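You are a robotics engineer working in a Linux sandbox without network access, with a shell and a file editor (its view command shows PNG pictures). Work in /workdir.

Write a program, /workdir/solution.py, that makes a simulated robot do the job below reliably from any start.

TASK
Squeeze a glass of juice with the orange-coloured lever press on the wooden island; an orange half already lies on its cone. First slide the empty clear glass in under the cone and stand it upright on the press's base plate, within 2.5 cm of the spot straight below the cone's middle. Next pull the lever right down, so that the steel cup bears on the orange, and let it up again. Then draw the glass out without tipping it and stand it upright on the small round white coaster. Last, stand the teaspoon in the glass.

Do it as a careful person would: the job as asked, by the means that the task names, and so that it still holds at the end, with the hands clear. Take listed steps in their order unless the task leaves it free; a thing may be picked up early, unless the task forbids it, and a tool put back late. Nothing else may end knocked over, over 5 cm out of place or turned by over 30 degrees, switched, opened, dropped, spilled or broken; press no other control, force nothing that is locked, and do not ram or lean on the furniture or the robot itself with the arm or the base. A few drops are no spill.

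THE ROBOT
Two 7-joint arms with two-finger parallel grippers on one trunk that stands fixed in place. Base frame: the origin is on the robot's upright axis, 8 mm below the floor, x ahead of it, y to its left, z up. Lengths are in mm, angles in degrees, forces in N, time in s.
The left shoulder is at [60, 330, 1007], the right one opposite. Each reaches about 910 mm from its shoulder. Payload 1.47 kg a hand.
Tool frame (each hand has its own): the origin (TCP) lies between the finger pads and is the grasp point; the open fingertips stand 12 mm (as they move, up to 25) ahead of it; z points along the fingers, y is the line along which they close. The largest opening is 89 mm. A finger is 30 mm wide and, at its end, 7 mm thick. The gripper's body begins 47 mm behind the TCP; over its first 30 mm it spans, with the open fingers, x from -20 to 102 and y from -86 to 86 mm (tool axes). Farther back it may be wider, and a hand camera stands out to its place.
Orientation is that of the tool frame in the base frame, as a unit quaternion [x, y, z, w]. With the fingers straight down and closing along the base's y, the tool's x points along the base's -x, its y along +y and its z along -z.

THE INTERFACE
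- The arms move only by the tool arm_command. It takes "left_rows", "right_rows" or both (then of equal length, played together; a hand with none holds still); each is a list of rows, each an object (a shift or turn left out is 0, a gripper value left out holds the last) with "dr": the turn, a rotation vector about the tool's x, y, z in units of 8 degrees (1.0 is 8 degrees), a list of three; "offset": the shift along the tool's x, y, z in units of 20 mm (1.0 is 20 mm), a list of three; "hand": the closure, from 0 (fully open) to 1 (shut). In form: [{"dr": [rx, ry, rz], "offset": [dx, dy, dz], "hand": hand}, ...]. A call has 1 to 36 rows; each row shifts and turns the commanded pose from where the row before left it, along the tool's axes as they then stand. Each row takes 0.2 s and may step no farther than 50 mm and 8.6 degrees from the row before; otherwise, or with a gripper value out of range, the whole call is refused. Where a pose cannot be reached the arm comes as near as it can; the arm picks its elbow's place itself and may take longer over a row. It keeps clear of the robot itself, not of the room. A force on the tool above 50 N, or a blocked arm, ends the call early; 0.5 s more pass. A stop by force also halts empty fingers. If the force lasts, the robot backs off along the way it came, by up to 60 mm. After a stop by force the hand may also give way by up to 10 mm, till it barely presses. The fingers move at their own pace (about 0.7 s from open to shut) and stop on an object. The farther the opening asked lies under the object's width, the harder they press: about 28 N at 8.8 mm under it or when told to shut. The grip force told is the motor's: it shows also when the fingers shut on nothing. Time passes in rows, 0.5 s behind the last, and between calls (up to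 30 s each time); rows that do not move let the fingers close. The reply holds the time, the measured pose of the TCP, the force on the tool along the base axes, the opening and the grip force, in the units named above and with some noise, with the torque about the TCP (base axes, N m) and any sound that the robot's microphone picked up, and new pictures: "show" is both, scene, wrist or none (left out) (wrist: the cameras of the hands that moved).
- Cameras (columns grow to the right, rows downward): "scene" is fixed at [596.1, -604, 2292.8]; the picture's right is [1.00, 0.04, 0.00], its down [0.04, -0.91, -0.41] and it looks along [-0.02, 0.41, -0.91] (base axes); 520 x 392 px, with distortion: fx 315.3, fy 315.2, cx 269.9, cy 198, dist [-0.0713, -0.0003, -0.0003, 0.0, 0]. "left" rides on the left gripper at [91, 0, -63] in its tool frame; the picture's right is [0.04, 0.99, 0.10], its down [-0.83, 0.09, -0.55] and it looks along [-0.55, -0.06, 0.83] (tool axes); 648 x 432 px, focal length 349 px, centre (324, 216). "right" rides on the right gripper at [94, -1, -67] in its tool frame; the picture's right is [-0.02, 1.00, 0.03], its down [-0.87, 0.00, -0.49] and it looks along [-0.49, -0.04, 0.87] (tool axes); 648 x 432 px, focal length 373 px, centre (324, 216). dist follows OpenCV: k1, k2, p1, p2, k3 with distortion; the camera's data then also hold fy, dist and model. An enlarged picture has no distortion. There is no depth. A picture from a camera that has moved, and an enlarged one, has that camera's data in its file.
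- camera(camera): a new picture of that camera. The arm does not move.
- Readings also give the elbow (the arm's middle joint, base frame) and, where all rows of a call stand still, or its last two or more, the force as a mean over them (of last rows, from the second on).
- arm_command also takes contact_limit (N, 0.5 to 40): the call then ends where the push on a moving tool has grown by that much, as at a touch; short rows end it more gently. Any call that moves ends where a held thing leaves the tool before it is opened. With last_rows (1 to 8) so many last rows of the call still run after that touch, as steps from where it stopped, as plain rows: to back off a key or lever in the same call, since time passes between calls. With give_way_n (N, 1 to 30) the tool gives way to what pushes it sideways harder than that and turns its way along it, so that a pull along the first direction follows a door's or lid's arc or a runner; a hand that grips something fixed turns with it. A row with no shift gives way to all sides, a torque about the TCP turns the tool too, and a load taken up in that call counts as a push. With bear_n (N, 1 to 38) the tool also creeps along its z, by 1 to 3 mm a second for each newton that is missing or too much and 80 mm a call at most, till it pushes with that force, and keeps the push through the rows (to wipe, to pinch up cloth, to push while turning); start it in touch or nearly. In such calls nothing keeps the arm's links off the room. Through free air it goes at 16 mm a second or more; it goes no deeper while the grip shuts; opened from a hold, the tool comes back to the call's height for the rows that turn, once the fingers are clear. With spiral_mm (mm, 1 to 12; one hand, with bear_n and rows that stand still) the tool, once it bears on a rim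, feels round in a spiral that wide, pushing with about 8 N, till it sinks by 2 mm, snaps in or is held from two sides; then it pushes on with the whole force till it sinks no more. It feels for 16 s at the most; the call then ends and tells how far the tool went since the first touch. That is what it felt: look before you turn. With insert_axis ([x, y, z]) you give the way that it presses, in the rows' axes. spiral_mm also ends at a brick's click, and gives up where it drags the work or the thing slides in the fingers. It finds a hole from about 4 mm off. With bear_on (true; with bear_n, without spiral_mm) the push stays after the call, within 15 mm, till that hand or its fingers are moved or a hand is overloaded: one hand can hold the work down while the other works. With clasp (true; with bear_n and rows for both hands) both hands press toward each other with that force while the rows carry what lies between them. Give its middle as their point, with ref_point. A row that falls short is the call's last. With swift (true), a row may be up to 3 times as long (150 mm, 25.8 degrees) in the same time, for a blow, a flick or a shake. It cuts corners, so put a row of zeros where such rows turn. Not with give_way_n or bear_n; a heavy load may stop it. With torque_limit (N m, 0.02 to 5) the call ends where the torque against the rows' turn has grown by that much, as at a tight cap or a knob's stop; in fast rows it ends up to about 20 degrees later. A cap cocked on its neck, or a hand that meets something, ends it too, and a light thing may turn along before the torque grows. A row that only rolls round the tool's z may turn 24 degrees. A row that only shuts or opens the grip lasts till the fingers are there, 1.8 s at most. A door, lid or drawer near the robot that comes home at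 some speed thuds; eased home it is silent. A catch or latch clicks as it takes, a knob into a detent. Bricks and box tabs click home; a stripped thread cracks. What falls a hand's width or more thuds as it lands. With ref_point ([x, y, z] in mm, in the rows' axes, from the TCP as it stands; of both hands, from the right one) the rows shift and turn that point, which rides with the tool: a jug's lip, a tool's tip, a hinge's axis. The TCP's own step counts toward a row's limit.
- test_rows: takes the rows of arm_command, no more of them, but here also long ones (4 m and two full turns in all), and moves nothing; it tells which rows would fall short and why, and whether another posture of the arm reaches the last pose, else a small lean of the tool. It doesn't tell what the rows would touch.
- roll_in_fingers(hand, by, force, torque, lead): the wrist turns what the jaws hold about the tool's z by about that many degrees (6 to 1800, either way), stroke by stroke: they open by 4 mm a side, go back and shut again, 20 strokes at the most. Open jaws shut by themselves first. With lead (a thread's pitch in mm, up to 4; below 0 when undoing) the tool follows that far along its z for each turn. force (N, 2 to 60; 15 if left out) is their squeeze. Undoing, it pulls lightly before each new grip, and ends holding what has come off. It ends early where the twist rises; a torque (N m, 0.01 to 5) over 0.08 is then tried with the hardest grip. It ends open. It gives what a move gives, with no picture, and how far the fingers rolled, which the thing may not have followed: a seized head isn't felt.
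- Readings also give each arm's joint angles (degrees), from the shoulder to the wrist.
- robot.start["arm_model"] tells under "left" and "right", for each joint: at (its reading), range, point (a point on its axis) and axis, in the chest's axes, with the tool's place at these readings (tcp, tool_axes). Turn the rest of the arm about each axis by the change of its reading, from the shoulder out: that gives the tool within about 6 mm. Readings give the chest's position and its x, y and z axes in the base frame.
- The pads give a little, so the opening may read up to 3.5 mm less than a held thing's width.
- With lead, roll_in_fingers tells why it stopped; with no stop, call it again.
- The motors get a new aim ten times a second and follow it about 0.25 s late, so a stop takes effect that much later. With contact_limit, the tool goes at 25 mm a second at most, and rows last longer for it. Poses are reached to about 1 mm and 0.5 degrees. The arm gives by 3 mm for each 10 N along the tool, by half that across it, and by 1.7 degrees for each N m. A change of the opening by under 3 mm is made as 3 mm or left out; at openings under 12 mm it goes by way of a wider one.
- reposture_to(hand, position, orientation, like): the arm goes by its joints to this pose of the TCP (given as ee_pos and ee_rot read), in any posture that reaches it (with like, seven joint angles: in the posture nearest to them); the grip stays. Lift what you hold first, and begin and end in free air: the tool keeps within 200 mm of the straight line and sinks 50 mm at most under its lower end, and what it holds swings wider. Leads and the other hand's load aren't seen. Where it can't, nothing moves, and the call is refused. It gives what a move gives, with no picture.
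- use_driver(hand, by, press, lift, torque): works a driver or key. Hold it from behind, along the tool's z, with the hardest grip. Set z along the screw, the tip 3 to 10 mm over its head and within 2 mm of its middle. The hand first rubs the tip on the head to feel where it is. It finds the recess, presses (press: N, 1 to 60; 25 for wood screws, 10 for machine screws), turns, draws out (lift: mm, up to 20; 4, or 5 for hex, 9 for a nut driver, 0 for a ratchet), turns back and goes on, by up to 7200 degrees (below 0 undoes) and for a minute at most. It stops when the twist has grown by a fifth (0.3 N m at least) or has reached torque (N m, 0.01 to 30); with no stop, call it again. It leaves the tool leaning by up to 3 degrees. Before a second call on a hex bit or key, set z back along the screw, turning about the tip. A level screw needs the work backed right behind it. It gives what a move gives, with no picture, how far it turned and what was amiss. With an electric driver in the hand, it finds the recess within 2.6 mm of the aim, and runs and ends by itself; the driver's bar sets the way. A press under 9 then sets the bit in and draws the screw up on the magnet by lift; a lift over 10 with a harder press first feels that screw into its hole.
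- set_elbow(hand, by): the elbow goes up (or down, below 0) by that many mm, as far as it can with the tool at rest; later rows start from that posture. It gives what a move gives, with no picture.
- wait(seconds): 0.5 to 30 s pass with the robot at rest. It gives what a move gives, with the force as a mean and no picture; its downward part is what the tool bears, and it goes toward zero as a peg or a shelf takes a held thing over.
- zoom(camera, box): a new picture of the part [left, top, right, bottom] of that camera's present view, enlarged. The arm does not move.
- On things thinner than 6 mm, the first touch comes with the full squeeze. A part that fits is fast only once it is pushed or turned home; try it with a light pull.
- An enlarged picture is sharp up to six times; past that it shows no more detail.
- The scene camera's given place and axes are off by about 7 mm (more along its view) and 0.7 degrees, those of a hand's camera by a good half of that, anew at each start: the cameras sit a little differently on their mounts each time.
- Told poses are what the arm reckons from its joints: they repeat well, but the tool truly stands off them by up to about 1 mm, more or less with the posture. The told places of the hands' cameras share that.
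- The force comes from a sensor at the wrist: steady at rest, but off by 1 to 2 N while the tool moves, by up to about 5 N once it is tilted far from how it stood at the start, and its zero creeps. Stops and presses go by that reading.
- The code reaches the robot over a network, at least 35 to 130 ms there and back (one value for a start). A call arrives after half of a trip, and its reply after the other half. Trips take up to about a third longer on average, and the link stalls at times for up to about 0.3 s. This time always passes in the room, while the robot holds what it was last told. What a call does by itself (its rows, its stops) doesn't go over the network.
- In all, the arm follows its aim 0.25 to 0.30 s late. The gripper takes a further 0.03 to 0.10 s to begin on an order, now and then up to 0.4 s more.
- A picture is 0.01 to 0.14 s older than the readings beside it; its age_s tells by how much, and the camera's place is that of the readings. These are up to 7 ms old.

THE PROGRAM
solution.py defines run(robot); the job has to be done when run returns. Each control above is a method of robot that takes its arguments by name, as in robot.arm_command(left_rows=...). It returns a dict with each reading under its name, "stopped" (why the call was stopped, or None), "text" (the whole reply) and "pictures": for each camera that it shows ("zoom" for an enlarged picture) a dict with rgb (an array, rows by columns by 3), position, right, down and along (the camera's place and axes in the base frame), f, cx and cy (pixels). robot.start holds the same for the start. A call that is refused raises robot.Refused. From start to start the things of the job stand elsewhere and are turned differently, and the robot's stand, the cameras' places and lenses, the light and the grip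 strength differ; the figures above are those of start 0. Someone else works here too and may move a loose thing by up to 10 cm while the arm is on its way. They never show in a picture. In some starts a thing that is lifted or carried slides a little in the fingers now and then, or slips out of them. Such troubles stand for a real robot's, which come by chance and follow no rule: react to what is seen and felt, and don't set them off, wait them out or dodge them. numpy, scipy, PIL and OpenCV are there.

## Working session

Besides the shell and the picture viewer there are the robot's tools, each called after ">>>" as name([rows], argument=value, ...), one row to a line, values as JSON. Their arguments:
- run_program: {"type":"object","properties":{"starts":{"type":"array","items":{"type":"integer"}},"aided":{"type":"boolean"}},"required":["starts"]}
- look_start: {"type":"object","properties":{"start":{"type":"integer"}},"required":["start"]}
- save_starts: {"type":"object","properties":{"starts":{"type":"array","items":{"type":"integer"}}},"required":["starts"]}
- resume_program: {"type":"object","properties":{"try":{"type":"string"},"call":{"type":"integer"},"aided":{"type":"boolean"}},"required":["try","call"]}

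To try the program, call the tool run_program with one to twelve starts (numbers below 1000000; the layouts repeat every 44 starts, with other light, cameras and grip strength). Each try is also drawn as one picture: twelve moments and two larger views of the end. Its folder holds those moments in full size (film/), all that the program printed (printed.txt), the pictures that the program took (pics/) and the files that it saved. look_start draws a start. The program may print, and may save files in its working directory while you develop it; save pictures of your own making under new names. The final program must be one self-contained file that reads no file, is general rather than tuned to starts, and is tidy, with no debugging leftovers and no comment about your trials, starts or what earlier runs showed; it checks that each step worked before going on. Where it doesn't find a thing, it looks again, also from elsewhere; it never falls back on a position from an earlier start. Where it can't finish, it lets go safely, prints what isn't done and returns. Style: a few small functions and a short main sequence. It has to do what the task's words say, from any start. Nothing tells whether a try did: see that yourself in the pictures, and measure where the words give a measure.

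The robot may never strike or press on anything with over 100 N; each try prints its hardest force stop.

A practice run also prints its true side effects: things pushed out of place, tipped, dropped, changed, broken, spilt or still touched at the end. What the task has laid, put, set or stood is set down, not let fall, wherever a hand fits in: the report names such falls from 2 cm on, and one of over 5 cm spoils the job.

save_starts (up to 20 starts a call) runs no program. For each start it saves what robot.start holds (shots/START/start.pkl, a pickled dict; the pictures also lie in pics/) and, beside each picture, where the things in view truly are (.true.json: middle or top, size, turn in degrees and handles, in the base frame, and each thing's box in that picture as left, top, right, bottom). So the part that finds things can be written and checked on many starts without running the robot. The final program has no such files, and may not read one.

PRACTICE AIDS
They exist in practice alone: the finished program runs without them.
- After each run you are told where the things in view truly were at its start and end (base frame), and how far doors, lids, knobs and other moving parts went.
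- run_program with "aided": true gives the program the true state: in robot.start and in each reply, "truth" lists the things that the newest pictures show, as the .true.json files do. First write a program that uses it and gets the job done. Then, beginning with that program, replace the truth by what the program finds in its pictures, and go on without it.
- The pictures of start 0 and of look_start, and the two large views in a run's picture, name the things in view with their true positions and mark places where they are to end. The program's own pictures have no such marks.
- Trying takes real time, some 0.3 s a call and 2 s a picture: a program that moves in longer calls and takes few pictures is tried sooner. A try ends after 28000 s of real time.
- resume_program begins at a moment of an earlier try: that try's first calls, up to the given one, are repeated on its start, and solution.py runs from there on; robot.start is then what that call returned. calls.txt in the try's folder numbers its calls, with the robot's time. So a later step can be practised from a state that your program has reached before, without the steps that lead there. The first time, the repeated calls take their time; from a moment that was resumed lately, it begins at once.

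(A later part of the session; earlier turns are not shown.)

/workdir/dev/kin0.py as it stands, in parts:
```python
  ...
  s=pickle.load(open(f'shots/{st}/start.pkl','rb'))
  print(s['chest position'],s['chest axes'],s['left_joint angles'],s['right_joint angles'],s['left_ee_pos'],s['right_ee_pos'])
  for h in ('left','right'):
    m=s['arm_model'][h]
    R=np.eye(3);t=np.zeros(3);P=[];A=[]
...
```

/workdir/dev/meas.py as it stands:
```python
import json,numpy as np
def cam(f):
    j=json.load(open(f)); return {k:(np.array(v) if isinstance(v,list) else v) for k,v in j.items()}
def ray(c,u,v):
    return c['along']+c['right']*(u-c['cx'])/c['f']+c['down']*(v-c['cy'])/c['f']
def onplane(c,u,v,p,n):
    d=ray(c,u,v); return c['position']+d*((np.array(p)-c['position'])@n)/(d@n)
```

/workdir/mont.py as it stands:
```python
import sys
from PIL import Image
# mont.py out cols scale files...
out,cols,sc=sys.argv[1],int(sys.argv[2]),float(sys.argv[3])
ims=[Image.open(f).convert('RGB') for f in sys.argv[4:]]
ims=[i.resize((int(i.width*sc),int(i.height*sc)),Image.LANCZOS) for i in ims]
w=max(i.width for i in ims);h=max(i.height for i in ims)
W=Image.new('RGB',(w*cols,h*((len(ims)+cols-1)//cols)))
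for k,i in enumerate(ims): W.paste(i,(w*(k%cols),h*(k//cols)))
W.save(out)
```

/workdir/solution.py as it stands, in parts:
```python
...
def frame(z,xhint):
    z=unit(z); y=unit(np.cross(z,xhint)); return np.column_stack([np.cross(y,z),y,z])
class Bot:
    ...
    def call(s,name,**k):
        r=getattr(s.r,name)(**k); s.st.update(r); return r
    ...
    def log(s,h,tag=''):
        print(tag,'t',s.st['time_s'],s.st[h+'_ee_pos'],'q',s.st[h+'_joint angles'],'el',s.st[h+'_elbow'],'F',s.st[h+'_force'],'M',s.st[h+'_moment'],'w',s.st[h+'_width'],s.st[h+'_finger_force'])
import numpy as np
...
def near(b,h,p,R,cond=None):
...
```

```bash
cd /workdir
cat > dev/p_head.py <<'E'
"""Squeeze a glass of juice with the lever press, stand it on the coaster and put the teaspoon in."""
import cv2
import numpy as np
from scipy import ndimage
from scipy.optimize import least_squares
from scipy.spatial.transform import Rotation

UP = np.array([0.0, 0.0, 1.0])
RNG = np.random.default_rng(0)

# The arm's links (mm), each in the frame of the joint before it.
UPPER_ARM = np.array([52.5, 0.0, 293.0])
FOREARM = np.array([-77.5, 0.0, 342.5])
WRIST = np.array([-76.0, 0.0, 246.7])
HALF_TURN = np.diag([-1.0, -1.0, 1.0])
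# Balls (x, y, z, radius) that cover the hand without its fingers, the forearm and the upper arm.
HAND_BALLS = np.array([[0, 72, -60, 15], [0, -72, -60, 15], [0, 26, -70, 26], [0, -26, -70, 26],
                       [0, 20, -112, 33], [0, -20, -112, 33], [90, 0, -83, 18], [55, 0, -110, 14],
                       [0, 0, -160, 39], [0, 0, -203, 38], [0, 0, -245, 38], [45, 0, -225, 40]], float)
FOREARM_BALLS = np.array([[-77, 45, 342, 44], [-77, -45, 342, 44], [-77, 40, 270, 44], [-77, -40, 270, 44],
                          [-77, 0, 200, 55], [-77, 0, 130, 55], [-45, 0, 60, 75], [0, 0, 0, 85]], float)
UPPER_ARM_BALLS = np.array([[10, 0, 210, 60], [0, 0, 130, 65], [0, 0, 60, 75], [0, 0, 0, 80]], float)

# The press, in its own frame: origin on the table below the cone, x along the lever's axle, y to the back.
PLATE_HALF, PLATE_MIDDLE, PLATE_CORNER, PLATE_TOP = np.array([85.0, 125.0]), np.array([0.0, 20.0]), 35.0, 18.0
PIVOT = np.array([32.0, 110.0, 355.0])
LEVER_REST, LEVER_TRAVEL = 8.4, 85.0


class Trouble(Exception):
    """A step could not be done."""

E
cat > dev/p_geom.py <<'E'

# ---------------------------------------------------------------- geometry

def norm(v):
    return np.linalg.norm(v, axis=-1)


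def turn(axis, degrees):
    """Rotation matrices about axis 0, 1 or 2."""
    angle = np.radians(degrees)
    i, j = (axis + 1) % 3, (axis + 2) % 3
    m = np.zeros(np.shape(angle) + (3, 3))
    m[..., axis, axis] = 1
    m[..., i, i] = m[..., j, j] = np.cos(angle)
    m[..., j, i] = np.sin(angle)
    m[..., i, j] = -m[..., j, i]
    return m


def transposed(m):
    return np.swapaxes(m, -1, -2)


def rotated(m, v):
    return np.einsum("...ij,...j->...i", m, v)


def pose_of(position, axes):
    """4 x 4 poses from positions and rotation matrices."""
    m = np.zeros(np.broadcast_shapes(np.shape(position)[:-1], np.shape(axes)[:-2]) + (4, 4))
    m[..., :3, :3], m[..., :3, 3], m[..., 3, 3] = axes, position, 1
    return m


def placed(pose, points):
    """Points given in a pose's frame, in the base frame."""
    return np.asarray(points) @ transposed(pose[..., :3, :3]) + pose[..., None, :3, 3]


def shifted(pose, ahead=0.0, up=0.0):
    """The pose moved along its own z and along the vertical."""
    step = np.asarray(ahead)[..., None] * pose[..., :3, 2] + np.asarray(up)[..., None] * UP
    return pose_of(pose[..., :3, 3] + step, pose[..., :3, :3])


def pointing(heading, dip):
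    """Tool axes with the fingers along a compass heading, dipped below level, and the camera on top."""
    return turn(2, heading) @ turn(1, 90.0 + np.asarray(dip)) @ HALF_TURN


def heading_of(v):
    return np.degrees(np.arctan2(v[..., 1], v[..., 0]))


def at_height(xy, z):
    xy = np.asarray(xy)[..., :2]
    return np.concatenate([xy, np.broadcast_to(z, xy.shape[:-1])[..., None]], axis=-1)


def between(a, b, step=25.0, swing=7.0):
    """Poses along the straight way from a to b, b included."""
    shift = b[..., :3, 3] - a[..., :3, 3]
    spin = Rotation.from_matrix(transposed(a[..., :3, :3]) @ b[..., :3, :3]).as_rotvec()
    count = int(max(np.max(norm(shift)) / step, np.degrees(np.max(norm(spin))) / swing)) + 1
    return [pose_of(a[..., :3, 3] + shift * t, a[..., :3, :3] @ Rotation.from_rotvec(spin * t).as_matrix())
            for t in np.arange(1, count + 1) / count]


def to_rod(points, a, b):
    """Distance of points from the line segment a-b."""
    a, along = np.asarray(a, float), np.subtract(b, a)
    t = np.clip((points - a) @ along / (along @ along), 0, 1)
    return norm(points - a - t[..., None] * along)


def to_slab(sideways, z, low, high):
    """Distance from an upright prism, given the distance from its outline."""
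    over = np.maximum(low - z, z - high)
    return np.hypot(np.maximum(sideways, 0), np.maximum(over, 0)) + np.minimum(np.maximum(sideways, over), 0)


def to_plate(xy):
    """Distance from the outline of the press's plate, in the press's frame."""
    d = np.abs(xy - PLATE_MIDDLE) - (PLATE_HALF - PLATE_CORNER)
    return norm(np.maximum(d, 0)) + np.minimum(d.max(axis=-1), 0) - PLATE_CORNER


def lever_frame(angle):
    """The lever's frame in the press's frame, z along the lever, when it is pulled by this angle."""
    return pose_of(PIVOT, turn(0, LEVER_REST + angle))

E
cat > dev/p_arm.py <<'E'

# ---------------------------------------------------------------- the arms

class Arm:
    """One arm: its readings, its commands and its kinematics (joint angles in degrees, many at once)."""

    def __init__(self, robot, name, readings):
        self.robot, self.name, self.readings = robot, name, readings
        model = readings["arm_model"][name]
        self.shoulder = np.add(readings["chest position"], model["point"][0])
        self.limits = np.array(model["range"]).T
        self.signs = np.where(np.arange(7) % 2, 1.0, np.sign(model["axis"][0][2]))
        self.home = self.joints

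    @property
    def joints(self):
        return self.signs * self.readings[self.name + "_joint angles"]

    @property
    def pose(self):
        axes = Rotation.from_quat(self.readings[self.name + "_ee_rot"]).as_matrix()
        return pose_of(self.readings[self.name + "_ee_pos"], axes)

    @property
    def opening(self):
        return self.readings[self.name + "_width"]

    @property
    def force(self):
        return np.array(self.readings[self.name + "_force"])

    def send(self, rows, **options):
        """Play rows; returns why they ended early, or None."""
        for first in range(0, len(rows), 36):
            reply = self.robot.arm_command(**{self.name + "_rows": rows[first:first + 36]}, **options)
            self.readings.update(reply)
            if reply["stopped"] or "out of reach" in reply["text"]:
                return reply["stopped"] or "out of reach"
        return None

    def rows(self, poses, step, swing):
        """The rows that lead straight from pose to pose."""
        rows, last = [], self.pose
        for goal in poses:
            for pose in between(last, goal, step, swing):
                change = np.linalg.inv(last) @ pose
                spin = Rotation.from_matrix(change[:3, :3]).as_rotvec(degrees=True)
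                rows.append({"offset": (change[:3, 3] / 20).tolist(), "dr": (spin / 8).tolist()})
                last = pose
        return rows

    def move(self, *poses, step=35.0, swing=8.0, **options):
        return self.send(self.rows(poses, step, swing), **options)

    def open_to(self, width):
        self.send([{"hand": float(np.clip(1 - width / 89.0, 0, 1))}, {}])

    def rest(self, seconds=0.5):
        self.readings.update(self.robot.wait(seconds=seconds))

    def swing_to(self, joints):
        """Go by the joints; tells whether the arm got there."""
        pose = self.tool(joints)
        try:
            reply = self.robot.reposture_to(
                hand=self.name, position=pose[:3, 3].tolist(), like=(self.signs * joints).tolist(),
                orientation=Rotation.from_matrix(pose[:3, :3]).as_quat().tolist())
        except self.robot.Refused:
            return False
        self.readings.update(reply)
        return not reply["stopped"]

    def links(self, joints):
        """The axes of the seven links, and the elbow, the wrist and the tool's pose."""
        axes = [turn(2, joints[..., 0])]
        for i in range(1, 7):
            axes.append(axes[-1] @ turn(2 - i % 2, joints[..., i]))
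        elbow = self.shoulder + axes[2] @ UPPER_ARM
        wrist = elbow + axes[3] @ FOREARM
        return axes, elbow, wrist, pose_of(wrist + axes[5] @ WRIST, axes[6] @ HALF_TURN)

    def tool(self, joints):
        return self.links(joints)[3]

    def balls(self, joints, opening=89.0):
        """Centres and radii of the balls that cover the arm: fingers, hand, forearm, upper arm."""
        axes, elbow, _, tool = self.links(joints)
        fingers = np.array([[0, side * (opening / 2 + 3), z, 15] for side in (1, -1) for z in (3, -25)])
        parts = [(tool, fingers), (tool, HAND_BALLS), (pose_of(elbow, axes[3]), FOREARM_BALLS),
                 (pose_of(self.shoulder, axes[2]), UPPER_ARM_BALLS)]
        return (np.concatenate([placed(frame, balls[:, :3]) for frame, balls in parts], axis=-2),
                np.concatenate([balls[:, 3] for _, balls in parts]))

    def any_posture(self, poses):
        """For each pose one of the postures that reach it, picked by chance; NaN where the pick fails."""
        count = len(poses)
        q7 = RNG.uniform(*self.limits[:, 6], count)
        hand = poses[:, :3, :3] @ HALF_TURN @ turn(2, -q7)
        reach = poses[:, :3, 3] - self.shoulder - hand @ WRIST
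        upper, fore = norm(UPPER_ARM), norm(FOREARM)
        with np.errstate(invalid="ignore"):
            bend = np.arccos((norm(reach) ** 2 - upper ** 2 - fore ** 2) / (2 * upper * fore))
            q4 = np.degrees(bend + np.arcsin(UPPER_ARM[0] / upper) - np.arcsin(FOREARM[0] / fore))
            in_fore, in_hand = turn(1, -q4) @ UPPER_ARM + FOREARM, rotated(transposed(hand), reach)
            flex = np.arccos(in_fore[:, 2] / np.hypot(in_hand[:, 0], in_hand[:, 2]))
        q6 = np.degrees(RNG.choice([-1, 1], count) * flex - np.arctan2(in_hand[:, 0], in_hand[:, 2]))
        q5 = heading_of(in_fore) - heading_of(rotated(turn(1, q6), in_hand))
        top = hand @ turn(1, -q6) @ turn(2, -q5) @ turn(1, -q4)
        side = RNG.choice([-1, 1], (count, 1))
        q1, q3 = heading_of(side * top[:, :, 2]), heading_of(side * top[:, 2] * [-1, 1, 1])
        q2 = side[:, 0] * np.degrees(np.arccos(np.clip(top[:, 2, 2], -1, 1)))
        return (np.stack([q1, q2, q3, q4, q5, q6, q7], axis=1) + 180) % 360 - 180

    def stepped(self, joints, poses):
        """The postures after a short step to these poses, made with the least joint motion, as the arm does."""
        axes, elbow, wrist, tool = self.links(joints)
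        tip = tool[:, :3, 3]
        spins = np.stack([axes[i][:, :, 2 - i % 2] for i in range(7)], axis=1)
        levers = np.stack([tip - p for p in [self.shoulder] * 3 + [elbow, wrist, wrist, tip]], axis=1)
        effect = np.concatenate([np.cross(spins, levers) / 1000, spins], axis=2)
        twist = 0.5 * np.cross(transposed(tool[:, :3, :3]), transposed(poses[:, :3, :3])).sum(axis=1)
        error = np.concatenate([(poses[:, :3, 3] - tip) / 1000, twist], axis=1)[..., None]
        step = effect @ np.linalg.solve(transposed(effect) @ effect + 1e-6 * np.eye(6), error)
        return joints + np.degrees(step[..., 0])

E
cat > dev/p_plan.py <<'E'

# ---------------------------------------------------------------- planning

def room_distance(cell, points, skip):
    """Distance of points from the things on the table, but for those named in skip."""
    height = points[..., 2] - cell.table
    local = (points - cell.press[:3, 3]) @ cell.press[:3, :3]
    from_cone = norm(local[..., :2])
    gaps = [to_slab(cell.clutter(points), height, -99, CLUTTER_HEIGHT),
            to_slab(to_plate(local[..., :2]), height, -99, PLATE_TOP),
            to_slab(from_cone - 60, height, 158, 300),
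            to_slab(np.hypot(local[..., 0], local[..., 1] - PIVOT[1]) - 14, height, 0, PIVOT[2]),
            to_rod(local, [0, 0, 165], [0, PIVOT[1], 165]) - 16,
            to_rod(local, [0, 0, 300], [0, PIVOT[1], 345]) - 30]
    if "lever" not in skip:
        gaps.append(to_rod(local, *placed(lever_frame(0), [[0, 0, 0], [0, 0, 240]])) - 15)
    if "glass" not in skip and cell.glass is not None:
        gaps.append(to_slab(norm(points[..., :2] - cell.glass[:2]) - 35, height, 0, cell.glass[2] - cell.table + 92))
    return np.min(gaps, axis=0)


def risk(cell, arm, joints, skip=(), opening=89.0, load=0.0, margin=0.0):
    """How near postures come to a joint's end, the room or the robot: 0 well clear, infinite too near.

    load is the radius of a ball round the tool that covers what it carries.
    """
    centres, radii = arm.balls(joints, opening)
    hand, moving = 4 + len(HAND_BALLS), len(radii) - len(UPPER_ARM_BALLS)
    points, size = centres[:, :moving], radii[:moving]
    tip = centres[:, [0, 2]].mean(axis=1, keepdims=True)
    other = cell.other(arm)
    other_centres, other_radii = other.balls(other.joints)
    squares = (points ** 2).sum(-1)[..., None] - 2 * points @ other_centres.T + (other_centres ** 2).sum(-1)
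    room = [room_distance(cell, points, skip) - size,
            points[:, 4:, 2] - size[4:] - cell.table - 8,
            tip[..., 2] - cell.table,
            (np.sqrt(np.abs(squares)) - other_radii).min(axis=-1) - size - 20]
    if load:
        room.append(room_distance(cell, at_height(tip, np.maximum(tip[..., 2], cell.table + 90)), skip) - load)
    outer, outer_size = points[:, :hand + 2], size[:hand + 2]
    body = [to_rod(outer, arm.shoulder - 300 * UP, arm.shoulder) - 80 - outer_size,
            norm(outer - centres[:, [moving]]) - 60 - outer_size,
            norm(outer - centres[:, [moving + 1]]) - 65 - outer_size,
            to_rod(points, *MAST) - 70 - size]
    angles = [joints - arm.limits[0] - 6, arm.limits[1] - joints - 6, joints[:, [3]] - STRETCHED]
    slack = np.concatenate([(g - margin) / 35 for g in room] + [g / 35 for g in body] + [a / 20 for a in angles], 1)
    return np.where(slack.min(axis=1) > 0, (np.maximum(1 - slack, 0) ** 3).sum(axis=1), np.inf)


def rehearse(cell, arm, joints, start, legs):
    """The cost of each variant of a motion; legs are pairs of the variants' poses and options for risk."""
    cost, alive = np.zeros(len(joints)), np.arange(len(joints))
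    for goal, options in legs:
        poses, live = between(start[alive], goal[alive]), np.arange(len(alive))
        worst = np.zeros(len(alive))
        for pose in poses:
            moved = arm.stepped(joints, pose[live])
            travel = norm(moved - joints)
            cost[alive[live]] += travel / 200
            worst[live] = np.maximum(worst[live], np.where(travel < 30, risk(cell, arm, moved, **options), np.inf))
            keep = np.isfinite(worst[live])
            joints, live = moved[keep], live[keep]
            if not len(live):
                return np.full(len(cost), np.inf)
        cost[alive] += worst
        alive, start = alive[live], goal
    return cost


def some_of(legs, which):
    return [(poses[which], options) for poses, options in legs]


def best_variants(cell, arm, legs, tries=8, most=1500):
    """The variants of a motion that this arm can make, best first: cost, first posture and legs."""
    start, options = legs[0]
    which = np.tile(np.arange(len(start)), tries)
    for poses, _ in legs:
        wrists = poses[which, :3, 3] - WRIST[2] * poses[which, :3, 2]
        which = which[norm(wrists - arm.shoulder) < norm(UPPER_ARM) + norm(FOREARM) + abs(WRIST[0])]
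    joints = arm.any_posture(start[which])
    which, joints = (v[np.isfinite(joints).all(axis=1)] for v in (which, joints))
    free = np.flatnonzero(np.isfinite(risk(cell, arm, joints, **options)))[:most]
    if not len(free):
        return []
    which, joints = which[free], joints[free]
    cost = rehearse(cell, arm, joints, start[which], some_of(legs, which)) + norm(joints - arm.joints) / 300
    return [(cost[i], arm, joints[i], some_of(legs, which[i])) for i in np.argsort(cost)[:6] if np.isfinite(cost[i])]


def way_to(cell, arm, goal):
    """Postures that lead clear of everything from the present one to the goal, or None."""
    start = arm.joints
    t = np.linspace(0, 1, 21)[1:, None, None]
    for spread, count in ((25, 150), (60, 1200)):
        vias = (start + goal) / 2 + RNG.normal(0, spread, (count, 7)) * np.linspace(0, 1.3, count)[:, None]
        vias = vias[np.isfinite(risk(cell, arm, vias, margin=5))]
        path = np.concatenate([start + t * (vias - start), vias + t * (goal - vias)])
        risks = risk(cell, arm, path.reshape(-1, 7), margin=5).reshape(path.shape[:2])
        cost = risks.max(axis=0) + 4 * risks.mean(axis=0) + (norm(vias - start) + norm(goal - vias)) / 150
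        if np.isfinite(cost).any():
            return [vias[np.argmin(cost)], goal]
    return None

E
cat > dev/e3.py <<'E'
CLUTTER_HEIGHT=130; MAST=([-90,0,700],[-90,0,1800]); STRETCHED=38
import time
class Cell:
    def __init__(s,robot):
        rd=dict(robot.start); s.arms=[Arm(robot,n,rd) for n in ('left','right')]
        s.table=908; s.press=pose_of([618,92,908],turn(2,-37)); s.glass=np.array([665,-199,908.])
    def other(s,a): return s.arms[a is s.arms[0]]
    def clutter(s,p): return np.full(p.shape[:-1],0.)
def run(robot):
    np.set_printoptions(precision=0,suppress=True,linewidth=150)
    c=Cell(robot); arm=c.arms[1]
    for k in range(30):
        while True:
            d=RNG.normal(0,1,7); d*=(40,70,110)[k%3]/norm(d)
            g=arm.joints+d
            path=arm.joints+np.linspace(0.2,1,10)[:,None]*d
            if np.isfinite(risk(c,arm,path,margin=20)).all(): break
        P=arm.tool(arm.joints+np.linspace(0,1,11)[:,None]*d)[:,:3,3]
        t0=arm.readings['time_s']
        ok=arm.swing_to(g)
        print(int(norm(d)),ok,'sink',int(min(P[0,2],P[-1,2])-P[:,2].min()),'dt %.1f'%(arm.readings['time_s']-t0),g,'dev',int(norm(arm.joints-g)),int(norm(arm.pose[:3,3]-P[-1])))
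E
cat dev/p_head.py dev/p_geom.py dev/p_arm.py dev/p_plan.py dev/e3.py > solution.py
cat > /tmp/t.py <<'E'
import sys;sys.path.insert(0,'dev')
from meas import *
import cv2
def r(s,u,v):
    c=cam(f'shots/{s}/pics/000_scene.json')
    x=cv2.undistortPoints(np.array([[[u,v]]],float),np.array([[c['f'],0,c['cx']],[0,c['fy'],c['cy']],[0,0,1]]),c['dist'])[0,0]
    d=c['along']+c['right']*x[0]+c['down']*x[1];return c['position'],d/np.linalg.norm(d)
def tri(L):
    A=0;b=0
    for x in L:
        p,d=r(*x);M=np.eye(3)-np.outer(d,d);A=A+M;b=b+M@p
    return np.linalg.solve(A,b).round()
print('mast foot',tri([(0,145,212),(9,155,210),(14,128,305),(15,168,272),(1,145,313)]))
print('head',tri([(0,60,113),(9,55,162),(14,72,130),(15,105,145),(1,48,265)]))
E
python3 /tmp/t.py
```

```text
mast foot [-101.    6.  707.]
head [ -72.    3. 1540.]
```

>>> run_program(starts=[0], aided=true)

```text
start 0: the program ran to its end; ended at 55 s after 30 calls; force stops 0; side effects: none; picture: runs/008_start0/film.png
truly, at the start (base frame, mm): juice glass middle [665.0, -199.0, 950.0], turned 23.0 degrees; citrus press cup stand top [618.0, 92.0, 926.0], turned 143.0 degrees; citrus press lever middle [696.0, 143.0, 1421.0], turned to -0.0 degrees (shut 0.0, open 85.0); coaster middle [728.0, -521.0, 910.0], turned -15.0 degrees; teaspoon middle [597.0, -607.0, 911.0], turned -90.0 degrees; juice glass top [665.0, -199.0, 916.0], turned 23.0 degrees; citrus press cup middle [622.0, 97.0, 1200.0], slid to 0.0 (shut 0.0, open 78.0); orange half middle [618.0, 92.0, 1098.0], turned 73.0 degrees; citrus press middle [630.0, 109.0, 1095.0], turned -37.0 degrees
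truly, at the end (base frame, mm): juice glass middle [665.0, -199.0, 950.0], turned 23.0 degrees; citrus press cup stand top [618.0, 92.0, 926.0], turned 143.0 degrees; citrus press lever middle [696.0, 143.0, 1421.0], turned to -0.0 degrees (shut 0.0, open 85.0); coaster middle [728.0, -521.0, 910.0], turned -15.0 degrees; teaspoon middle [597.0, -607.0, 911.0], turned -90.0 degrees; juice glass top [665.0, -199.0, 916.0], turned 23.0 degrees; citrus press cup middle [622.0, 97.0, 1200.0], slid to 0.0 (shut 0.0, open 78.0); orange half middle [618.0, 92.0, 1098.0], turned 73.0 degrees; citrus press middle [630.0, 109.0, 1095.0], turned -37.0 degrees
truly, parts that move: citrus press lever turns from 0 (shut) to 85 (open) degrees: -0 at the start, -0 to -0 on the way, -0 at the end; citrus press cup slides from 0 (shut) to 78 (open) mm: 0 at the start, 0 to 0 on the way, 0 at the end
40 True sink 0 dt 1.6 [  68.  -45.  -14.  102.  -35.  126. -116.] dev 2 0
70 True sink 0 dt 2.0 [  89.  -61.  -43.   87.  -34.   71. -122.] dev 53 0
110 True sink 4 dt 3.5 [  27.  -23. -137.   70.  -11.  110. -126.] dev 7 1
40 True sink 0 dt 2.1 [  39.  -15. -128.   67.    4.  133. -103.] dev 5 1
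70 True sink 0 dt 2.4 [  81.   -4. -168.   66.   24.   95.  -92.] dev 16 0
110 True sink 0 dt 2.3 [  53.    7. -165.  121.   69.  117. -169.] dev 3 0
40 True sink 0 dt 1.6 [  32.   -3. -154.   89.   75.  110. -167.] dev 12 0
70 True sink 0 dt 1.7 [  38.    3. -140.   63.  123.  135. -139.] dev 3 0
110 False sink 0 dt 0.0 [  81.    3. -110.  106.  157.   63. -102.] dev 110 436
40 True sink 0 dt 1.7 [  38.  -16. -116.   57.  124.  115. -151.] dev 9 0
70 True sink 0 dt 1.8 [  35.  -51. -103.   54.   93.   59. -141.] dev 7 1
109 True sink 0 dt 2.5 [ 110.   -8.  -61.   55.  138.   78. -112.] dev 5 0
40 True sink 0 dt 1.4 [ 120.  -12.  -68.   68.  128.  110. -104.] dev 4 0
70 False sink 0 dt 0.0 [105. -56. -95.  93. 128. 104. -67.] dev 70 648
109 True sink 0 dt 3.4 [100. -36.  21.  66.  73.  92. -85.] dev 0 0
39 True sink 0 dt 1.3 [ 91. -11.  39.  63.  65.  74. -97.] dev 0 0
70 True sink 0 dt 1.8 [ 38. -30.  61.  57.  79.  66. -67.] dev 2 0
109 True sink 12 dt 2.7 [  55.  -42.   55.   39.  -23.   69. -104.] dev 1 0
40 True sink 0 dt 1.2 [ 38. -33.  48.  45. -44.  83. -83.] dev 2 1
69 True sink 0 dt 2.3 [ 48. -23. -20.  49. -43.  80. -94.] dev 5 0
110 True sink 0 dt 2.3 [-32.  -2.  46.  42. -10.  53. -91.] dev 13 0
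40 True sink 0 dt 1.5 [-28.   5.   3.  56. -16.  62. -98.] dev 15 2
70 True sink 0 dt 1.7 [-30.  -2. -28.  51. -19. 112. -79.] dev 31 1
109 True sink 0 dt 2.4 [-64. -32.  20.  55.  65.  55. -61.] dev 5 0
40 True sink 0 dt 1.3 [-83.  -9.  13.  59.  62.  75. -66.] dev 6 1
69 True sink 0 dt 2.0 [-140.  -24.   14.   49.   77.   96.  -69.] dev 10 0
110 False sink 0 dt 0.0 [-93.   5.  88.  89. 118.  73. -64.] dev 110 509
39 True sink 0 dt 2.2 [-114.  -24.   24.   63.   99.   90.  -80.] dev 10 0
70 True sink 0 dt 1.7 [-125.  -44.   49.   62.  112.   56. -126.] dev 3 0
109 True sink 0 dt 2.5 [ -44.  -23.   49.   90.  157.    9. -145.] dev 3 0
```

```bash
cd /workdir
python3 - <<'E'
s=open('dev/p_head.py').read()
s=s.replace('''
# The press, in''','''MAST = ([-100.0, 0.0, 700.0], [-70.0, 0.0, 1550.0])
STRETCHED = 36.0
FINGER_TIP = 23.0

# The press, in''')
s=s.replace('''LEVER_REST, LEVER_TRAVEL = 8.4, 85.0
''','''LEVER_REST, LEVER_TRAVEL = 8.4, 85.0

CLUTTER_HEIGHT = 125.0
COASTER_TOP = 5.5
GLASS_FLOOR = 8.0
# The glass is held this far above its foot and ahead of the TCP, and carried just clear of the plate.
GRIP_HEIGHT, GRIP_AHEAD, CARRY_HEIGHT = 58.0, 4.0, PLATE_TOP + 9.0
''')
open('dev/p_head.py','w').write(s)
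s=open('dev/p_arm.py').read()
a=s.index('    def swing_to');b=s.index('    def links')
s=s[:a]+s[b:]
open('dev/p_arm.py','w').write(s)
s=open('dev/p_plan.py').read()
s=s[:s.index('def rehearse')]
s=s.replace("0 well clear, infinite too near","0 well clear, TOO_NEAR or more too near")
s=s.replace("    return np.where(slack.min(axis=1) > 0, (np.maximum(1 - slack, 0) ** 3).sum(axis=1), np.inf)\n","    least = slack.min(axis=1)\n    return np.where(least > 0, (np.maximum(1 - slack, 0) ** 3).sum(axis=1), TOO_NEAR * (1 - least))\n")
s=s.replace("planning\n","planning\n\nTOO_NEAR = 100.0\n\n",1)
s+='''def rehearse(cell, arm, joints, legs):
    """The cost of each variant of a motion, infinite where it fails.

    Each leg is a pair: the poses that the variants go to in a straight line, and the options for risk.
    """
    cost, alive, start = np.zeros(len(joints)), np.arange(len(joints)), arm.tool(joints)
    allowed = np.maximum(risk(cell, arm, joints, **legs[0][1]) + 2, TOO_NEAR)
    for goal, options in legs:
        live, worst = np.arange(len(alive)), np.zeros(len(alive))
        for pose in between(start[alive], goal[alive], 30.0, 8.0):
            moved = arm.stepped(joints, pose[live])
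            travel, danger, who = norm(moved - joints), risk(cell, arm, moved, **options), alive[live]
            keep = (travel < 30) & (danger < allowed[who])
            allowed[who] = np.clip(danger + 2, TOO_NEAR, allowed[who])
            cost[who] += np.where(keep, travel / 200, np.inf)
            worst[live] = np.maximum(worst[live], np.minimum(danger, 10))
            joints, live = moved[keep], live[keep]
            if not len(live):
                return cost
        cost[alive] += worst
        alive, start = alive[live], goal
    return cost


def promising(cell, arm, motion, count):
    """The best of many chance variants of a motion for this arm: their costs, choices and first postures.

    motion(arm, choices) gives the legs and a cost of its own for each row of choices between -1 and 1.
    """
    choices = RNG.uniform(-1, 1, (20 * count, 8))
    legs, _ = motion(arm, choices)
    spans = [norm(poses[:, :3, 3] - WRIST[2] * poses[:, :3, 2] - arm.shoulder) for poses, _ in legs]
    which = np.flatnonzero(np.max(spans, axis=0) < norm(UPPER_ARM) + norm(FOREARM) + 40)
    which = np.resize(which, 20 * count * bool(len(which)))
    joints = arm.any_posture(legs[0][0][which])
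    usable = np.flatnonzero(((joints > arm.limits[0]) & (joints < arm.limits[1])).all(axis=1))[:3 * count]
    usable = usable[risk(cell, arm, joints[usable], **legs[0][1]) < TOO_NEAR][:count] if len(usable) else usable
    if not len(usable):
        return np.zeros(0), choices[:0], joints[:0]
    choices, joints = choices[which[usable]], joints[usable]
    legs, cost = motion(arm, choices)
    cost = cost + rehearse(cell, arm, joints, legs) + norm(joints - arm.joints) / 200
    best = np.argsort(cost)[:min(20, np.isfinite(cost).sum())]
    return cost[best], choices[best], joints[best]


def best_way(cell, arm, motion, choices, goals, count):
    """The cheapest of many ways to begin and make one of these variants: its cost, choices and poses."""
    which = np.resize(np.arange(len(goals)), count)
    start, goals = np.tile(arm.joints, (count, 1)), goals[which]
    detour = RNG.normal(0, 1, (count, 7)) * np.linspace(0, 60, count)[:, None]
    way = [(arm.tool(start + t * (goals - start) + 4 * t * (1 - t) * detour), {"margin": 12.0 * (t < 0.9)})
           for t in np.linspace(0, 1, 9)[1:]]
    legs, cost = motion(arm, choices[which])
    cost = cost + rehearse(cell, arm, start, way + legs)
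    best = np.argmin(cost)
    return cost[best], choices[which[[best]]], [poses[best] for poses, _ in way]


def plan(cell, motion, arms=None):
    """The arm, the choices and the way to the first pose with which a motion is best made, or None."""
    for count in (400, 1500):
        options = [(arm, *promising(cell, arm, motion, count)) for arm in arms or cell.arms]
        found, least = None, np.inf
        for arm, costs, choices, goals in sorted((o for o in options if len(o[1])), key=lambda o: o[1][0]):
            if costs[0] < least:
                cost, choice, way = best_way(cell, arm, motion, choices, goals, count // 2)
                if cost < least:
                    found, least = (arm, choice, way), cost
        if found:
            cell.last_cost = least  #DEV
            return found
    return None

'''
open('dev/p_plan.py','w').write(s)
E
cat > dev/p_motion.py <<'E'

# ---------------------------------------------------------------- motions

def glass_motion(cell, goal):
    """Take the glass from the side, carry it level and low to goal(), set it down and draw back."""
    def motion(arm, u):
        def grip(foot, heading):
            return shifted(pose_of(foot + GRIP_HEIGHT * UP, pointing(heading, 3.0)), -GRIP_AHEAD)

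        def carried(foot, heading, back=False):
            under_cone = norm((foot - cell.press[:3, 3])[..., :2]) < 80
            return shifted(grip(at_height(foot, cell.table + CARRY_HEIGHT), heading), -80.0 * (back & under_cone))

        source, target = cell.glass, goal()
        first = heading_of(source - arm.shoulder) + 110 * u[:, 0]
        last = heading_of(target - arm.shoulder) + 110 * u[:, 1]
        if norm((target - cell.press[:3, 3])[:2]) < 80:
            target = target - 5.0 * pointing(last, 0.0)[..., 2]
        via = (source + target) / 2 + at_height(170 * u[:, 2:4] ** 3, 0.0)
        take, leave = grip(source, first), grip(target, last)
        free, holding = {"skip": ["glass"]}, {"skip": ["glass"], "opening": 64.0, "load": 36.0}
        return [(shifted(take, -130, 60), {}), (shifted(take, -75, 5), free), (take, free),
                (carried(source, first), holding), (carried(source, first, True), holding),
                (carried(via, (first + last) / 2 + 30 * u[:, 4] ** 3), holding),
                (carried(target, last, True), holding), (carried(target, last), holding), (leave, free),
                (shifted(leave, -75, 3), free), (shifted(leave, -130, 60), free)], 0.0
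    return motion


def lever_motion(cell, angles=(0, 17, 34, 51, 68, LEVER_TRAVEL, 68, 51, 34, 17, 0)):
    """Take the lever by its grip, lead it through these angles and draw back."""
    def motion(arm, u):
        around, rise, radius = 90 + 130 * u[:, 0], 15 + 30 * u[:, 1], 202 + 22 * u[:, 2]
        hold = pose_of(radius[:, None] * UP, pointing(around, -rise) @ turn(2, 180.0 * (u[:, 3] > 0.5)))
        arc = [cell.press @ lever_frame(angle) @ hold for angle in angles]
        legs = [(pose, {"skip": ["lever"], "opening": 30.0}) for pose in arc]
        cost = 3 * np.sin(np.radians(around)) ** 2 + (rise / 45) ** 2 + 0.3 * (u[:, 2] - 0.4) ** 2
        return [(shifted(arc[0], -90), {})] + legs + [(shifted(arc[-1], -90), {"skip": ["lever"]})], cost
    return motion


def pinch(tilt, flip):
    """The tool's pose in the frame of a point on the table, when the tilted fingertips pinch there."""
    axes = turn(1, 180.0 + tilt)
    corner = np.stack([-11.5 * np.clip(tilt / 12.0, -1, 1), 0 * tilt, FINGER_TIP - 3.5 + 0 * tilt], axis=-1)
    position = -rotated(axes, corner)
    position[..., 2] = 3.5 + 11.5 * np.abs(axes[..., 2, 0]) - (FINGER_TIP - 3.5) * axes[..., 2, 2]
    return pose_of(position, axes @ turn(2, 180.0 * flip))


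def spoon_motion(cell):
    """Pinch the end of the spoon's handle, turn the bowl down, lower it into the glass and draw back."""
    def motion(arm, u):
        tilt, lean = 12 * u[:, 0] ** 3, 18 * u[:, 1]
        reach = cell.spoon_length - 13.0
        hold = pose_of([reach, 0, 0], np.eye(3)) @ pinch(tilt, u[:, 2] > 0)
        take = cell.spoon @ hold
        axes = turn(2, 180 * u[:, 3]) @ turn(1, lean - 90.0)
        stood = pose_of(cell.glass + GLASS_FLOOR * UP - at_height(40 * axes[..., 0] + 4 * axes[..., 2], 0.0), axes)
        leave = stood @ hold
        raised, over = shifted(take, up=150), shifted(leave, up=105)
        spin = Rotation.from_matrix(transposed(raised[:, :3, :3]) @ over[:, :3, :3]).as_rotvec()
        midway = raised[:, :3, :3] @ Rotation.from_rotvec(spin / 2).as_matrix()
        via = pose_of((raised[:, :3, 3] + over[:, :3, 3]) / 2 + at_height(100 * u[:, 4:6] ** 3, 0.0),
                      turn(2, 90 * u[:, 6] ** 3) @ midway)
        narrow, holding = {"opening": 40.0}, {"opening": 12.0, "load": 60.0}
        inside = {"opening": 30.0, "skip": ["glass"]}
        return [(shifted(take, up=90), narrow), (take, narrow), (raised, narrow), (via, holding), (over, holding),
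                (leave, inside), (shifted(leave, -80, 25), inside),
                (shifted(leave, -110, 70), inside)], (tilt / 8) ** 2 + (lean / 25) ** 2
    return motion


def fetch_motion(cell, goal):
    """Pinch the spoon in its middle with a leaning hand and lay it down at this pose."""
    def motion(arm, u):
        tilt, skew = 58 * u[:, 0], 30 * u[:, 1]
        hold = pose_of([cell.spoon_length * 0.62, 0, 0], turn(2, skew)) @ pinch(tilt, u[:, 2] > 0)
        take, leave, narrow = cell.spoon @ hold, goal @ hold, {"opening": 45.0}
        return [(shifted(take, -70, 30), narrow), (shifted(take, up=15), narrow), (take, narrow),
                (shifted(take, up=15), narrow), (shifted(leave, up=15), narrow), (leave, narrow),
                (shifted(leave, -40, 60), narrow)], (tilt / 45) ** 2 + (skew / 15) ** 2
    return motion


def single_motion(poses_of):
    """Go to one of the poses that poses_of(arm, choices) gives along with their costs."""
    def motion(arm, u):
        poses, cost = poses_of(arm, u)
        return [(poses, {"margin": 12.0})], cost
    return motion

E
cat > dev/truth.py <<'E'
import json,pickle,numpy as np
def truth(s):
    d={}
    for cam in ('scene','left','right'):
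        for x in json.load(open(f'/workdir/shots/{s}/pics/000_{cam}.true.json'))['things']: d.setdefault(x['name'],x)
    return d
def start(s): return pickle.load(open(f'/workdir/shots/{s}/start.pkl','rb'))
E
cat > dev/offline.py <<'E'
import sys,time;sys.path.insert(0,'dev')
from truth import *
exec(''.join(open(f'dev/p_{n}.py').read() for n in 'head geom arm plan motion'.split()))
np.set_printoptions(precision=0,suppress=True,linewidth=170)
class Cell:
    def __init__(s,n):
        T=truth(n); rd=start(n); s.arms=[Arm(None,h,rd) for h in ('left','right')]
        st=T['citrus press cup stand']; s.table=st['top'][2]-18
        s.press=pose_of(at_height(st['top'],s.table),turn(2,st['yaw']-180)); s.glass=at_height(T['juice glass']['centre'],s.table)
        s.coaster=at_height(T['coaster']['centre'],s.table+5.5); sp=T['teaspoon']; s.spoon_length=sp['size'][0]
        R=turn(2,sp['yaw']+180); s.spoon=pose_of(at_height(sp['centre'],s.table)-R[:,0]*s.spoon_length/2,R)
    def other(s,a): return s.arms[a is s.arms[0]]
    def clutter(s,p): return np.full(p.shape[:-1],300.)
def go(arm,poses):
    q=arm.joints[None]
    for g in poses:
        for p in between(arm.tool(q),g[None],15,4): q=arm.stepped(q,p)
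    arm.readings[arm.name+'_joint angles']=q[0]*arm.signs
def do(c,name,m,arms=None,show=None):
    t=time.time();r=plan(c,m,arms)
    if r is None: print(' ',name,'NONE %.0fs'%(time.time()-t),end=';');return None
    arm,u,way=r; legs,_=m(arm,u); go(arm,way); chk=rehearse(c,arm,arm.joints[None],legs)[0]; go(arm,[p[0] for p,_ in legs])
    if name: print(' ',name,arm.name[0],'%.1f/%.1f %.0fs'%(c.last_cost,chk,time.time()-t),show(u[0]) if show else '',end=';')
    return arm
def home(c,arm):
    if arm: do(c,'',single_motion(lambda a,u:(np.tile(a.tool(a.home),(len(u),1,1)),0.)),[arm])
for n in map(int,sys.argv[1:]):
    c=Cell(n);print(n,end=':')
    spot=c.press[:3,3]+18*UP
    a=do(c,'in',glass_motion(c,lambda:spot)); c.glass=spot; home(c,a)
    a=do(c,'lever',lever_motion(c),show=lambda u:np.array([90+130*u[0],15+30*u[1],202+22*u[2]])); home(c,a)
    a=do(c,'out',glass_motion(c,lambda:c.coaster)); c.glass=c.coaster; home(c,a)
    do(c,'spoon',spoon_motion(c),show=lambda u:np.array([12*u[0]**3,18*u[1],u[2]>0]))
    print(flush=True)
E
export OMP_NUM_THREADS=1 OPENBLAS_NUM_THREADS=1; (timeout 560 python3 dev/offline.py 0 1 2 3 4 5 6 7 8 9 10 11 12 13 14 15 > /tmp/o1 2>&1 & timeout 560 python3 dev/offline.py 16 17 18 19 20 21 22 23 24 25 26 27 28 29 30 31 > /tmp/o2 2>&1; wait); cat /tmp/o1 /tmp/o2
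```

```text
0:  in r 2.4/1.7 1s ;  lever l 2.2/1.1 1s [-20.   2. 208.];  out r 3.0/2.3 1s ;  spoon r 1.8/1.1 1s [-2. -1.  1.];
1:  in r 3.7/2.7 1s ;  lever l 2.2/1.3 1s [  2.  10. 218.];  out l 3.6/2.2 1s ;  spoon r 1.9/1.2 1s [-0.  8.  1.];
2:  in r 2.7/1.9 1s ;  lever l 2.1/1.3 1s [ -5.   9. 214.];  out r 3.3/2.3 1s ;  spoon NONE 0s;
3:  in r 2.5/1.6 1s ;  lever l 2.3/1.4 1s [ -7.   4. 222.];  out r 3.1/2.3 1s ;  spoon NONE 0s;
4:  in r 2.5/1.8 1s ;  lever l 2.3/1.0 1s [ -6.  -6. 205.];  out r 3.3/2.3 1s ;  spoon r 2.2/1.5 1s [-0.  7.  0.];
5:  in r 2.5/2.0 1s ;  lever NONE 1s;  out r 3.2/2.5 1s ;  spoon r 2.4/1.2 1s [-0. 14.  0.];
6:  in l 3.2/1.8 1s ;  lever l 3.1/2.0 1s [-13.  14. 210.];  out l 4.8/2.8 1s ;  spoon r 3.9/1.3 1s [10.  3.  0.];
7:  in r 2.7/1.8 1s ;  lever l 3.2/1.6 1s [ -3.   4. 211.];  out r 3.4/2.3 1s ;  spoon r 2.6/1.4 1s [-1. 13.  1.];
8:  in r 2.4/1.6 1s ;  lever l 1.9/1.2 1s [ -3.   3. 213.];  out r 3.2/2.3 1s ;  spoon r 1.6/1.2 1s [0. 3. 1.];
9:  in r 2.5/1.6 1s ;  lever l 1.4/0.9 1s [  4.  -7. 215.];  out r 3.1/2.1 1s ;  spoon r 1.5/1.1 1s [0. 0. 1.];
10:  in r 2.8/2.0 1s ;  lever l 2.7/1.4 1s [  4. -11. 196.];  out r 3.3/2.4 1s ;  spoon r 2.4/1.4 1s [-0.  2.  1.];
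11:  in l 3.2/2.3 1s ;  lever l 3.5/2.1 1s [ 16.  -3. 209.];  out NONE 1s;  spoon r 1.9/1.0 1s [1. 4. 1.];
12:  in r 2.8/2.2 1s ;  lever r 5.5/2.5 1s [ 37.  -2. 216.];  out r 3.5/2.2 1s ;  spoon r 2.2/1.3 1s [-2. -0.  1.];
13:  in r 3.0/2.1 1s ;  lever l 2.8/1.1 1s [-25.  31. 224.];  out r 3.2/2.3 1s ;  spoon r 2.1/1.2 1s [0. 8. 0.];
14:  in r 2.5/1.8 1s ;  lever NONE 1s;  out r 3.2/2.4 1s ;  spoon r 2.0/1.1 1s [ 0. 12.  0.];
15:  in r 2.7/1.7 1s ;  lever r 4.4/2.0 1s [ 32.   1. 224.];  out r 3.4/2.3 1s ;  spoon r 2.9/1.5 1s [-2. 12.  0.];
16:  in r 2.8/1.9 1s ;  lever l 2.3/1.0 1s [-14.   3. 211.];  out r 3.1/2.1 1s ;  spoon r 3.6/1.7 1s [-8.  0.  1.];
17:  in r 2.9/2.0 1s ;  lever l 2.3/0.9 1s [-11.  -8. 209.];  out r 3.4/2.5 1s ;  spoon r 2.5/1.3 1s [-5. 14.  0.];
18:  in r 2.8/1.9 1s ;  lever l 2.5/1.6 1s [  5.   8. 221.];  out r 3.7/2.7 1s ;  spoon NONE 0s;
19:  in r 2.6/2.0 1s ;  lever r 3.9/2.1 1s [ 18.   1. 218.];  out r 3.8/2.3 1s ;  spoon NONE 0s;
20:  in r 2.6/1.7 1s ;  lever l 2.2/1.2 1s [-17.   8. 212.];  out r 3.3/2.3 1s ;  spoon r 3.8/1.5 1s [-9. -1.  1.];
21:  in r 2.7/2.2 1s ;  lever l 2.0/0.8 1s [ -8. -13. 213.];  out r 3.3/2.4 1s ;  spoon r 2.1/1.1 1s [-6.  7.  1.];
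22:  in r 2.8/2.0 1s ;  lever l 2.2/1.1 1s [-19.  12. 218.];  out r 3.5/2.5 1s ;  spoon r 1.9/1.0 1s [-1.  9.  0.];
23:  in r 2.5/1.9 1s ;  lever r 7.0/2.8 3s [ 50. -13. 209.];  out r 3.6/2.1 1s ;   NONE 2s;  spoon r 1.9/1.1 1s [-2.  4.  1.];
24:  in r 2.5/2.0 1s ;  lever l 2.2/0.8 1s [-19.  -3. 211.];  out r 3.1/2.1 1s ;  spoon r 2.2/1.3 1s [2. 6. 0.];
25:  in r 2.5/1.8 1s ;  lever l 2.4/0.9 1s [-22.   7. 205.];  out r 3.0/2.1 1s ;  spoon r 1.8/1.2 1s [-0.  5.  1.];
26:  in r 3.0/2.1 1s ;  lever l 2.8/1.5 1s [-14.  24. 219.];  out r 3.4/2.3 1s ;  spoon r 2.6/1.2 1s [ 5. 13.  1.];
27:  in l 3.1/1.7 1s ;  lever l 3.5/2.4 1s [-15.  14. 206.];  out NONE 1s;  spoon NONE 0s;
28:  in l 3.4/1.8 1s ;  lever l 3.0/1.4 1s [-23.  17. 209.];  out l 3.2/2.2 1s ;  spoon r 2.1/1.1 1s [ 4. 11.  0.];
29:  in r 3.0/2.0 1s ;  lever l 2.4/1.3 1s [ -3.   5. 219.];  out r 3.2/2.3 1s ;  spoon NONE 0s;
30:  in r 2.7/1.9 1s ;  lever l 2.8/2.1 1s [  7. -12. 201.];  out r 3.3/2.2 1s ;  spoon NONE 0s;
31:  in r 2.9/2.2 1s ;  lever l 2.1/1.1 1s [ -9.   7. 219.];  out r 3.1/2.2 1s ;  spoon r 2.1/1.3 1s [ 1. -1.  1.];
```

```bash
cd /workdir
cat > dev/e4.py <<'E'
np.set_printoptions(precision=1,suppress=True,linewidth=170)
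class Cell:
    def __init__(s,robot):
        s.robot=robot; rd=dict(robot.start); s.arms=[Arm(robot,h,rd) for h in ('left','right')]; s.T={}; s.take(rd['truth'])
    def take(s,L):
        d={}
        for x in L: d.setdefault(x['name'],x)
        s.T.update(d);T=s.T
        st=T['citrus press cup stand']; s.table=st['top'][2]-18
        s.press=pose_of(at_height(st['top'],s.table),turn(2,st['yaw']-180)); s.glass=at_height(T['juice glass']['centre'],T['juice glass']['foot_top_z'][0])
        s.coaster=at_height(T['coaster']['centre'],s.table+5.5); sp=T['teaspoon']; s.spoon_length=sp['size'][0]
        R=turn(2,sp['yaw']+180); s.spoon=pose_of(at_height(sp['centre'],s.table)-R[:,0]*s.spoon_length/2,R)
    def other(s,a): return s.arms[a is s.arms[0]]
    def clutter(s,p): return norm(p[...,:2]-[784,-199])-40
    def look(s,cam='scene',what='juice glass'):
        s.take(s.robot.camera(camera=cam)['truth']); print('   TRUE',s.T[what])
def log(a,tag,r=None):
    R=a.readings;print(tag,R['time_s'],a.pose[:3,3],'F',a.force,'M',R[a.name+'_moment'],'w',a.opening,R[a.name+'_finger_force'],r or '',[l for l in R['text'].split('\n') if not l.startswith(('left_','right_','chest','time','left joints','right joints'))] or '')
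def carry(c,goal):
    m=glass_motion(c,lambda:goal); a,u,way=plan(c,m); P=[p[0] for p,_ in m(a,u)[0]]
    log(a,'way',a.move(*way,step=48)); c.look(a.name)
    log(a,'near',a.move(P[1],step=20)); c.look(a.name)
    log(a,'take',a.move(P[2],step=15)); a.open_to(0); log(a,'shut')
    log(a,'lift',a.move(P[3],step=10)); c.look(a.name)
    log(a,'carry',a.move(*P[4:7],step=20,swing=5)); c.look(a.name)
    log(a,'in',a.move(P[7],contact_limit=8))
    log(a,'down',a.move(shifted(P[8],up=-4),step=2,contact_limit=3));print(P[8][:3,3])
    a.open_to(89);log(a,'open'); log(a,'back',a.move(*P[9:],step=20)); c.look(a.name)
    return a
def run(robot):
    c=Cell(robot)
    carry(c,c.press[:3,3]+18*UP)
    angles=list(range(0,71,10))+[74,78,81,84,87,80,70,50,30,10,0]
    a,u,way=plan(c,lever_motion(c)); P=[p[0] for p,_ in lever_motion(c,angles)(a,u)[0]]
    log(a,'way',a.move(*way,step=48)); c.look(a.name,'citrus press lever')
    log(a,'take',a.move(P[1],step=20)); a.open_to(0); log(a,'shut'); c.look(a.name,'citrus press lever')
    for an,p in zip(angles[1:],P[2:-1]):
        r=a.move(p,step=10,swing=3); a.rest(); Lf=(c.press@lever_frame(an))[:3,:3]
        print(an,'F lever',Lf.T@a.force,'err',Lf.T@(a.pose[:3,3]-p[:3,3]),'M',a.readings[a.name+'_moment'],a.opening,r)
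        if an in(40,78,87): c.take(robot.camera(camera='scene')['truth']);print('   TRUE',c.T['citrus press lever']['now'],c.T['citrus press cup']['now'],c.T['citrus press']['centre'],c.T['orange half'])
    a.open_to(89); a.move(P[-1])
    carry(c,c.coaster)
    m=spoon_motion(c); a,u,way=plan(c,m); P=[p[0] for p,_ in m(a,u)[0]];print(u)
    log(a,'way',a.move(*way,step=48)); a.open_to(36); c.look(a.name,'teaspoon')
    log(a,'take',a.move(shifted(P[1],up=8),step=20)); log(a,'touch',a.move(shifted(P[1],up=-8),step=1.5,contact_limit=3));print(P[1][:3,3])
    a.move(shifted(a.pose,up=3)); log(a,'up'); a.open_to(0); log(a,'shut'); c.look(a.name,'teaspoon')
    log(a,'lift',a.move(P[2],step=20)); c.look(a.name,'teaspoon')
    log(a,'over',a.move(*P[3:5],step=25)); c.look(a.name,'teaspoon')
    log(a,'down',a.move(shifted(P[5],up=-3),step=4,contact_limit=3));print(P[5][:3,3]); c.look(a.name,'teaspoon')
    a.open_to(30); log(a,'open');log(a,'back',a.move(*P[6:],step=20)); c.look(a.name,'teaspoon')
E
cat dev/p_head.py dev/p_geom.py dev/p_arm.py dev/p_plan.py dev/p_motion.py dev/e4.py > solution.py
```

```text
(no output)
```

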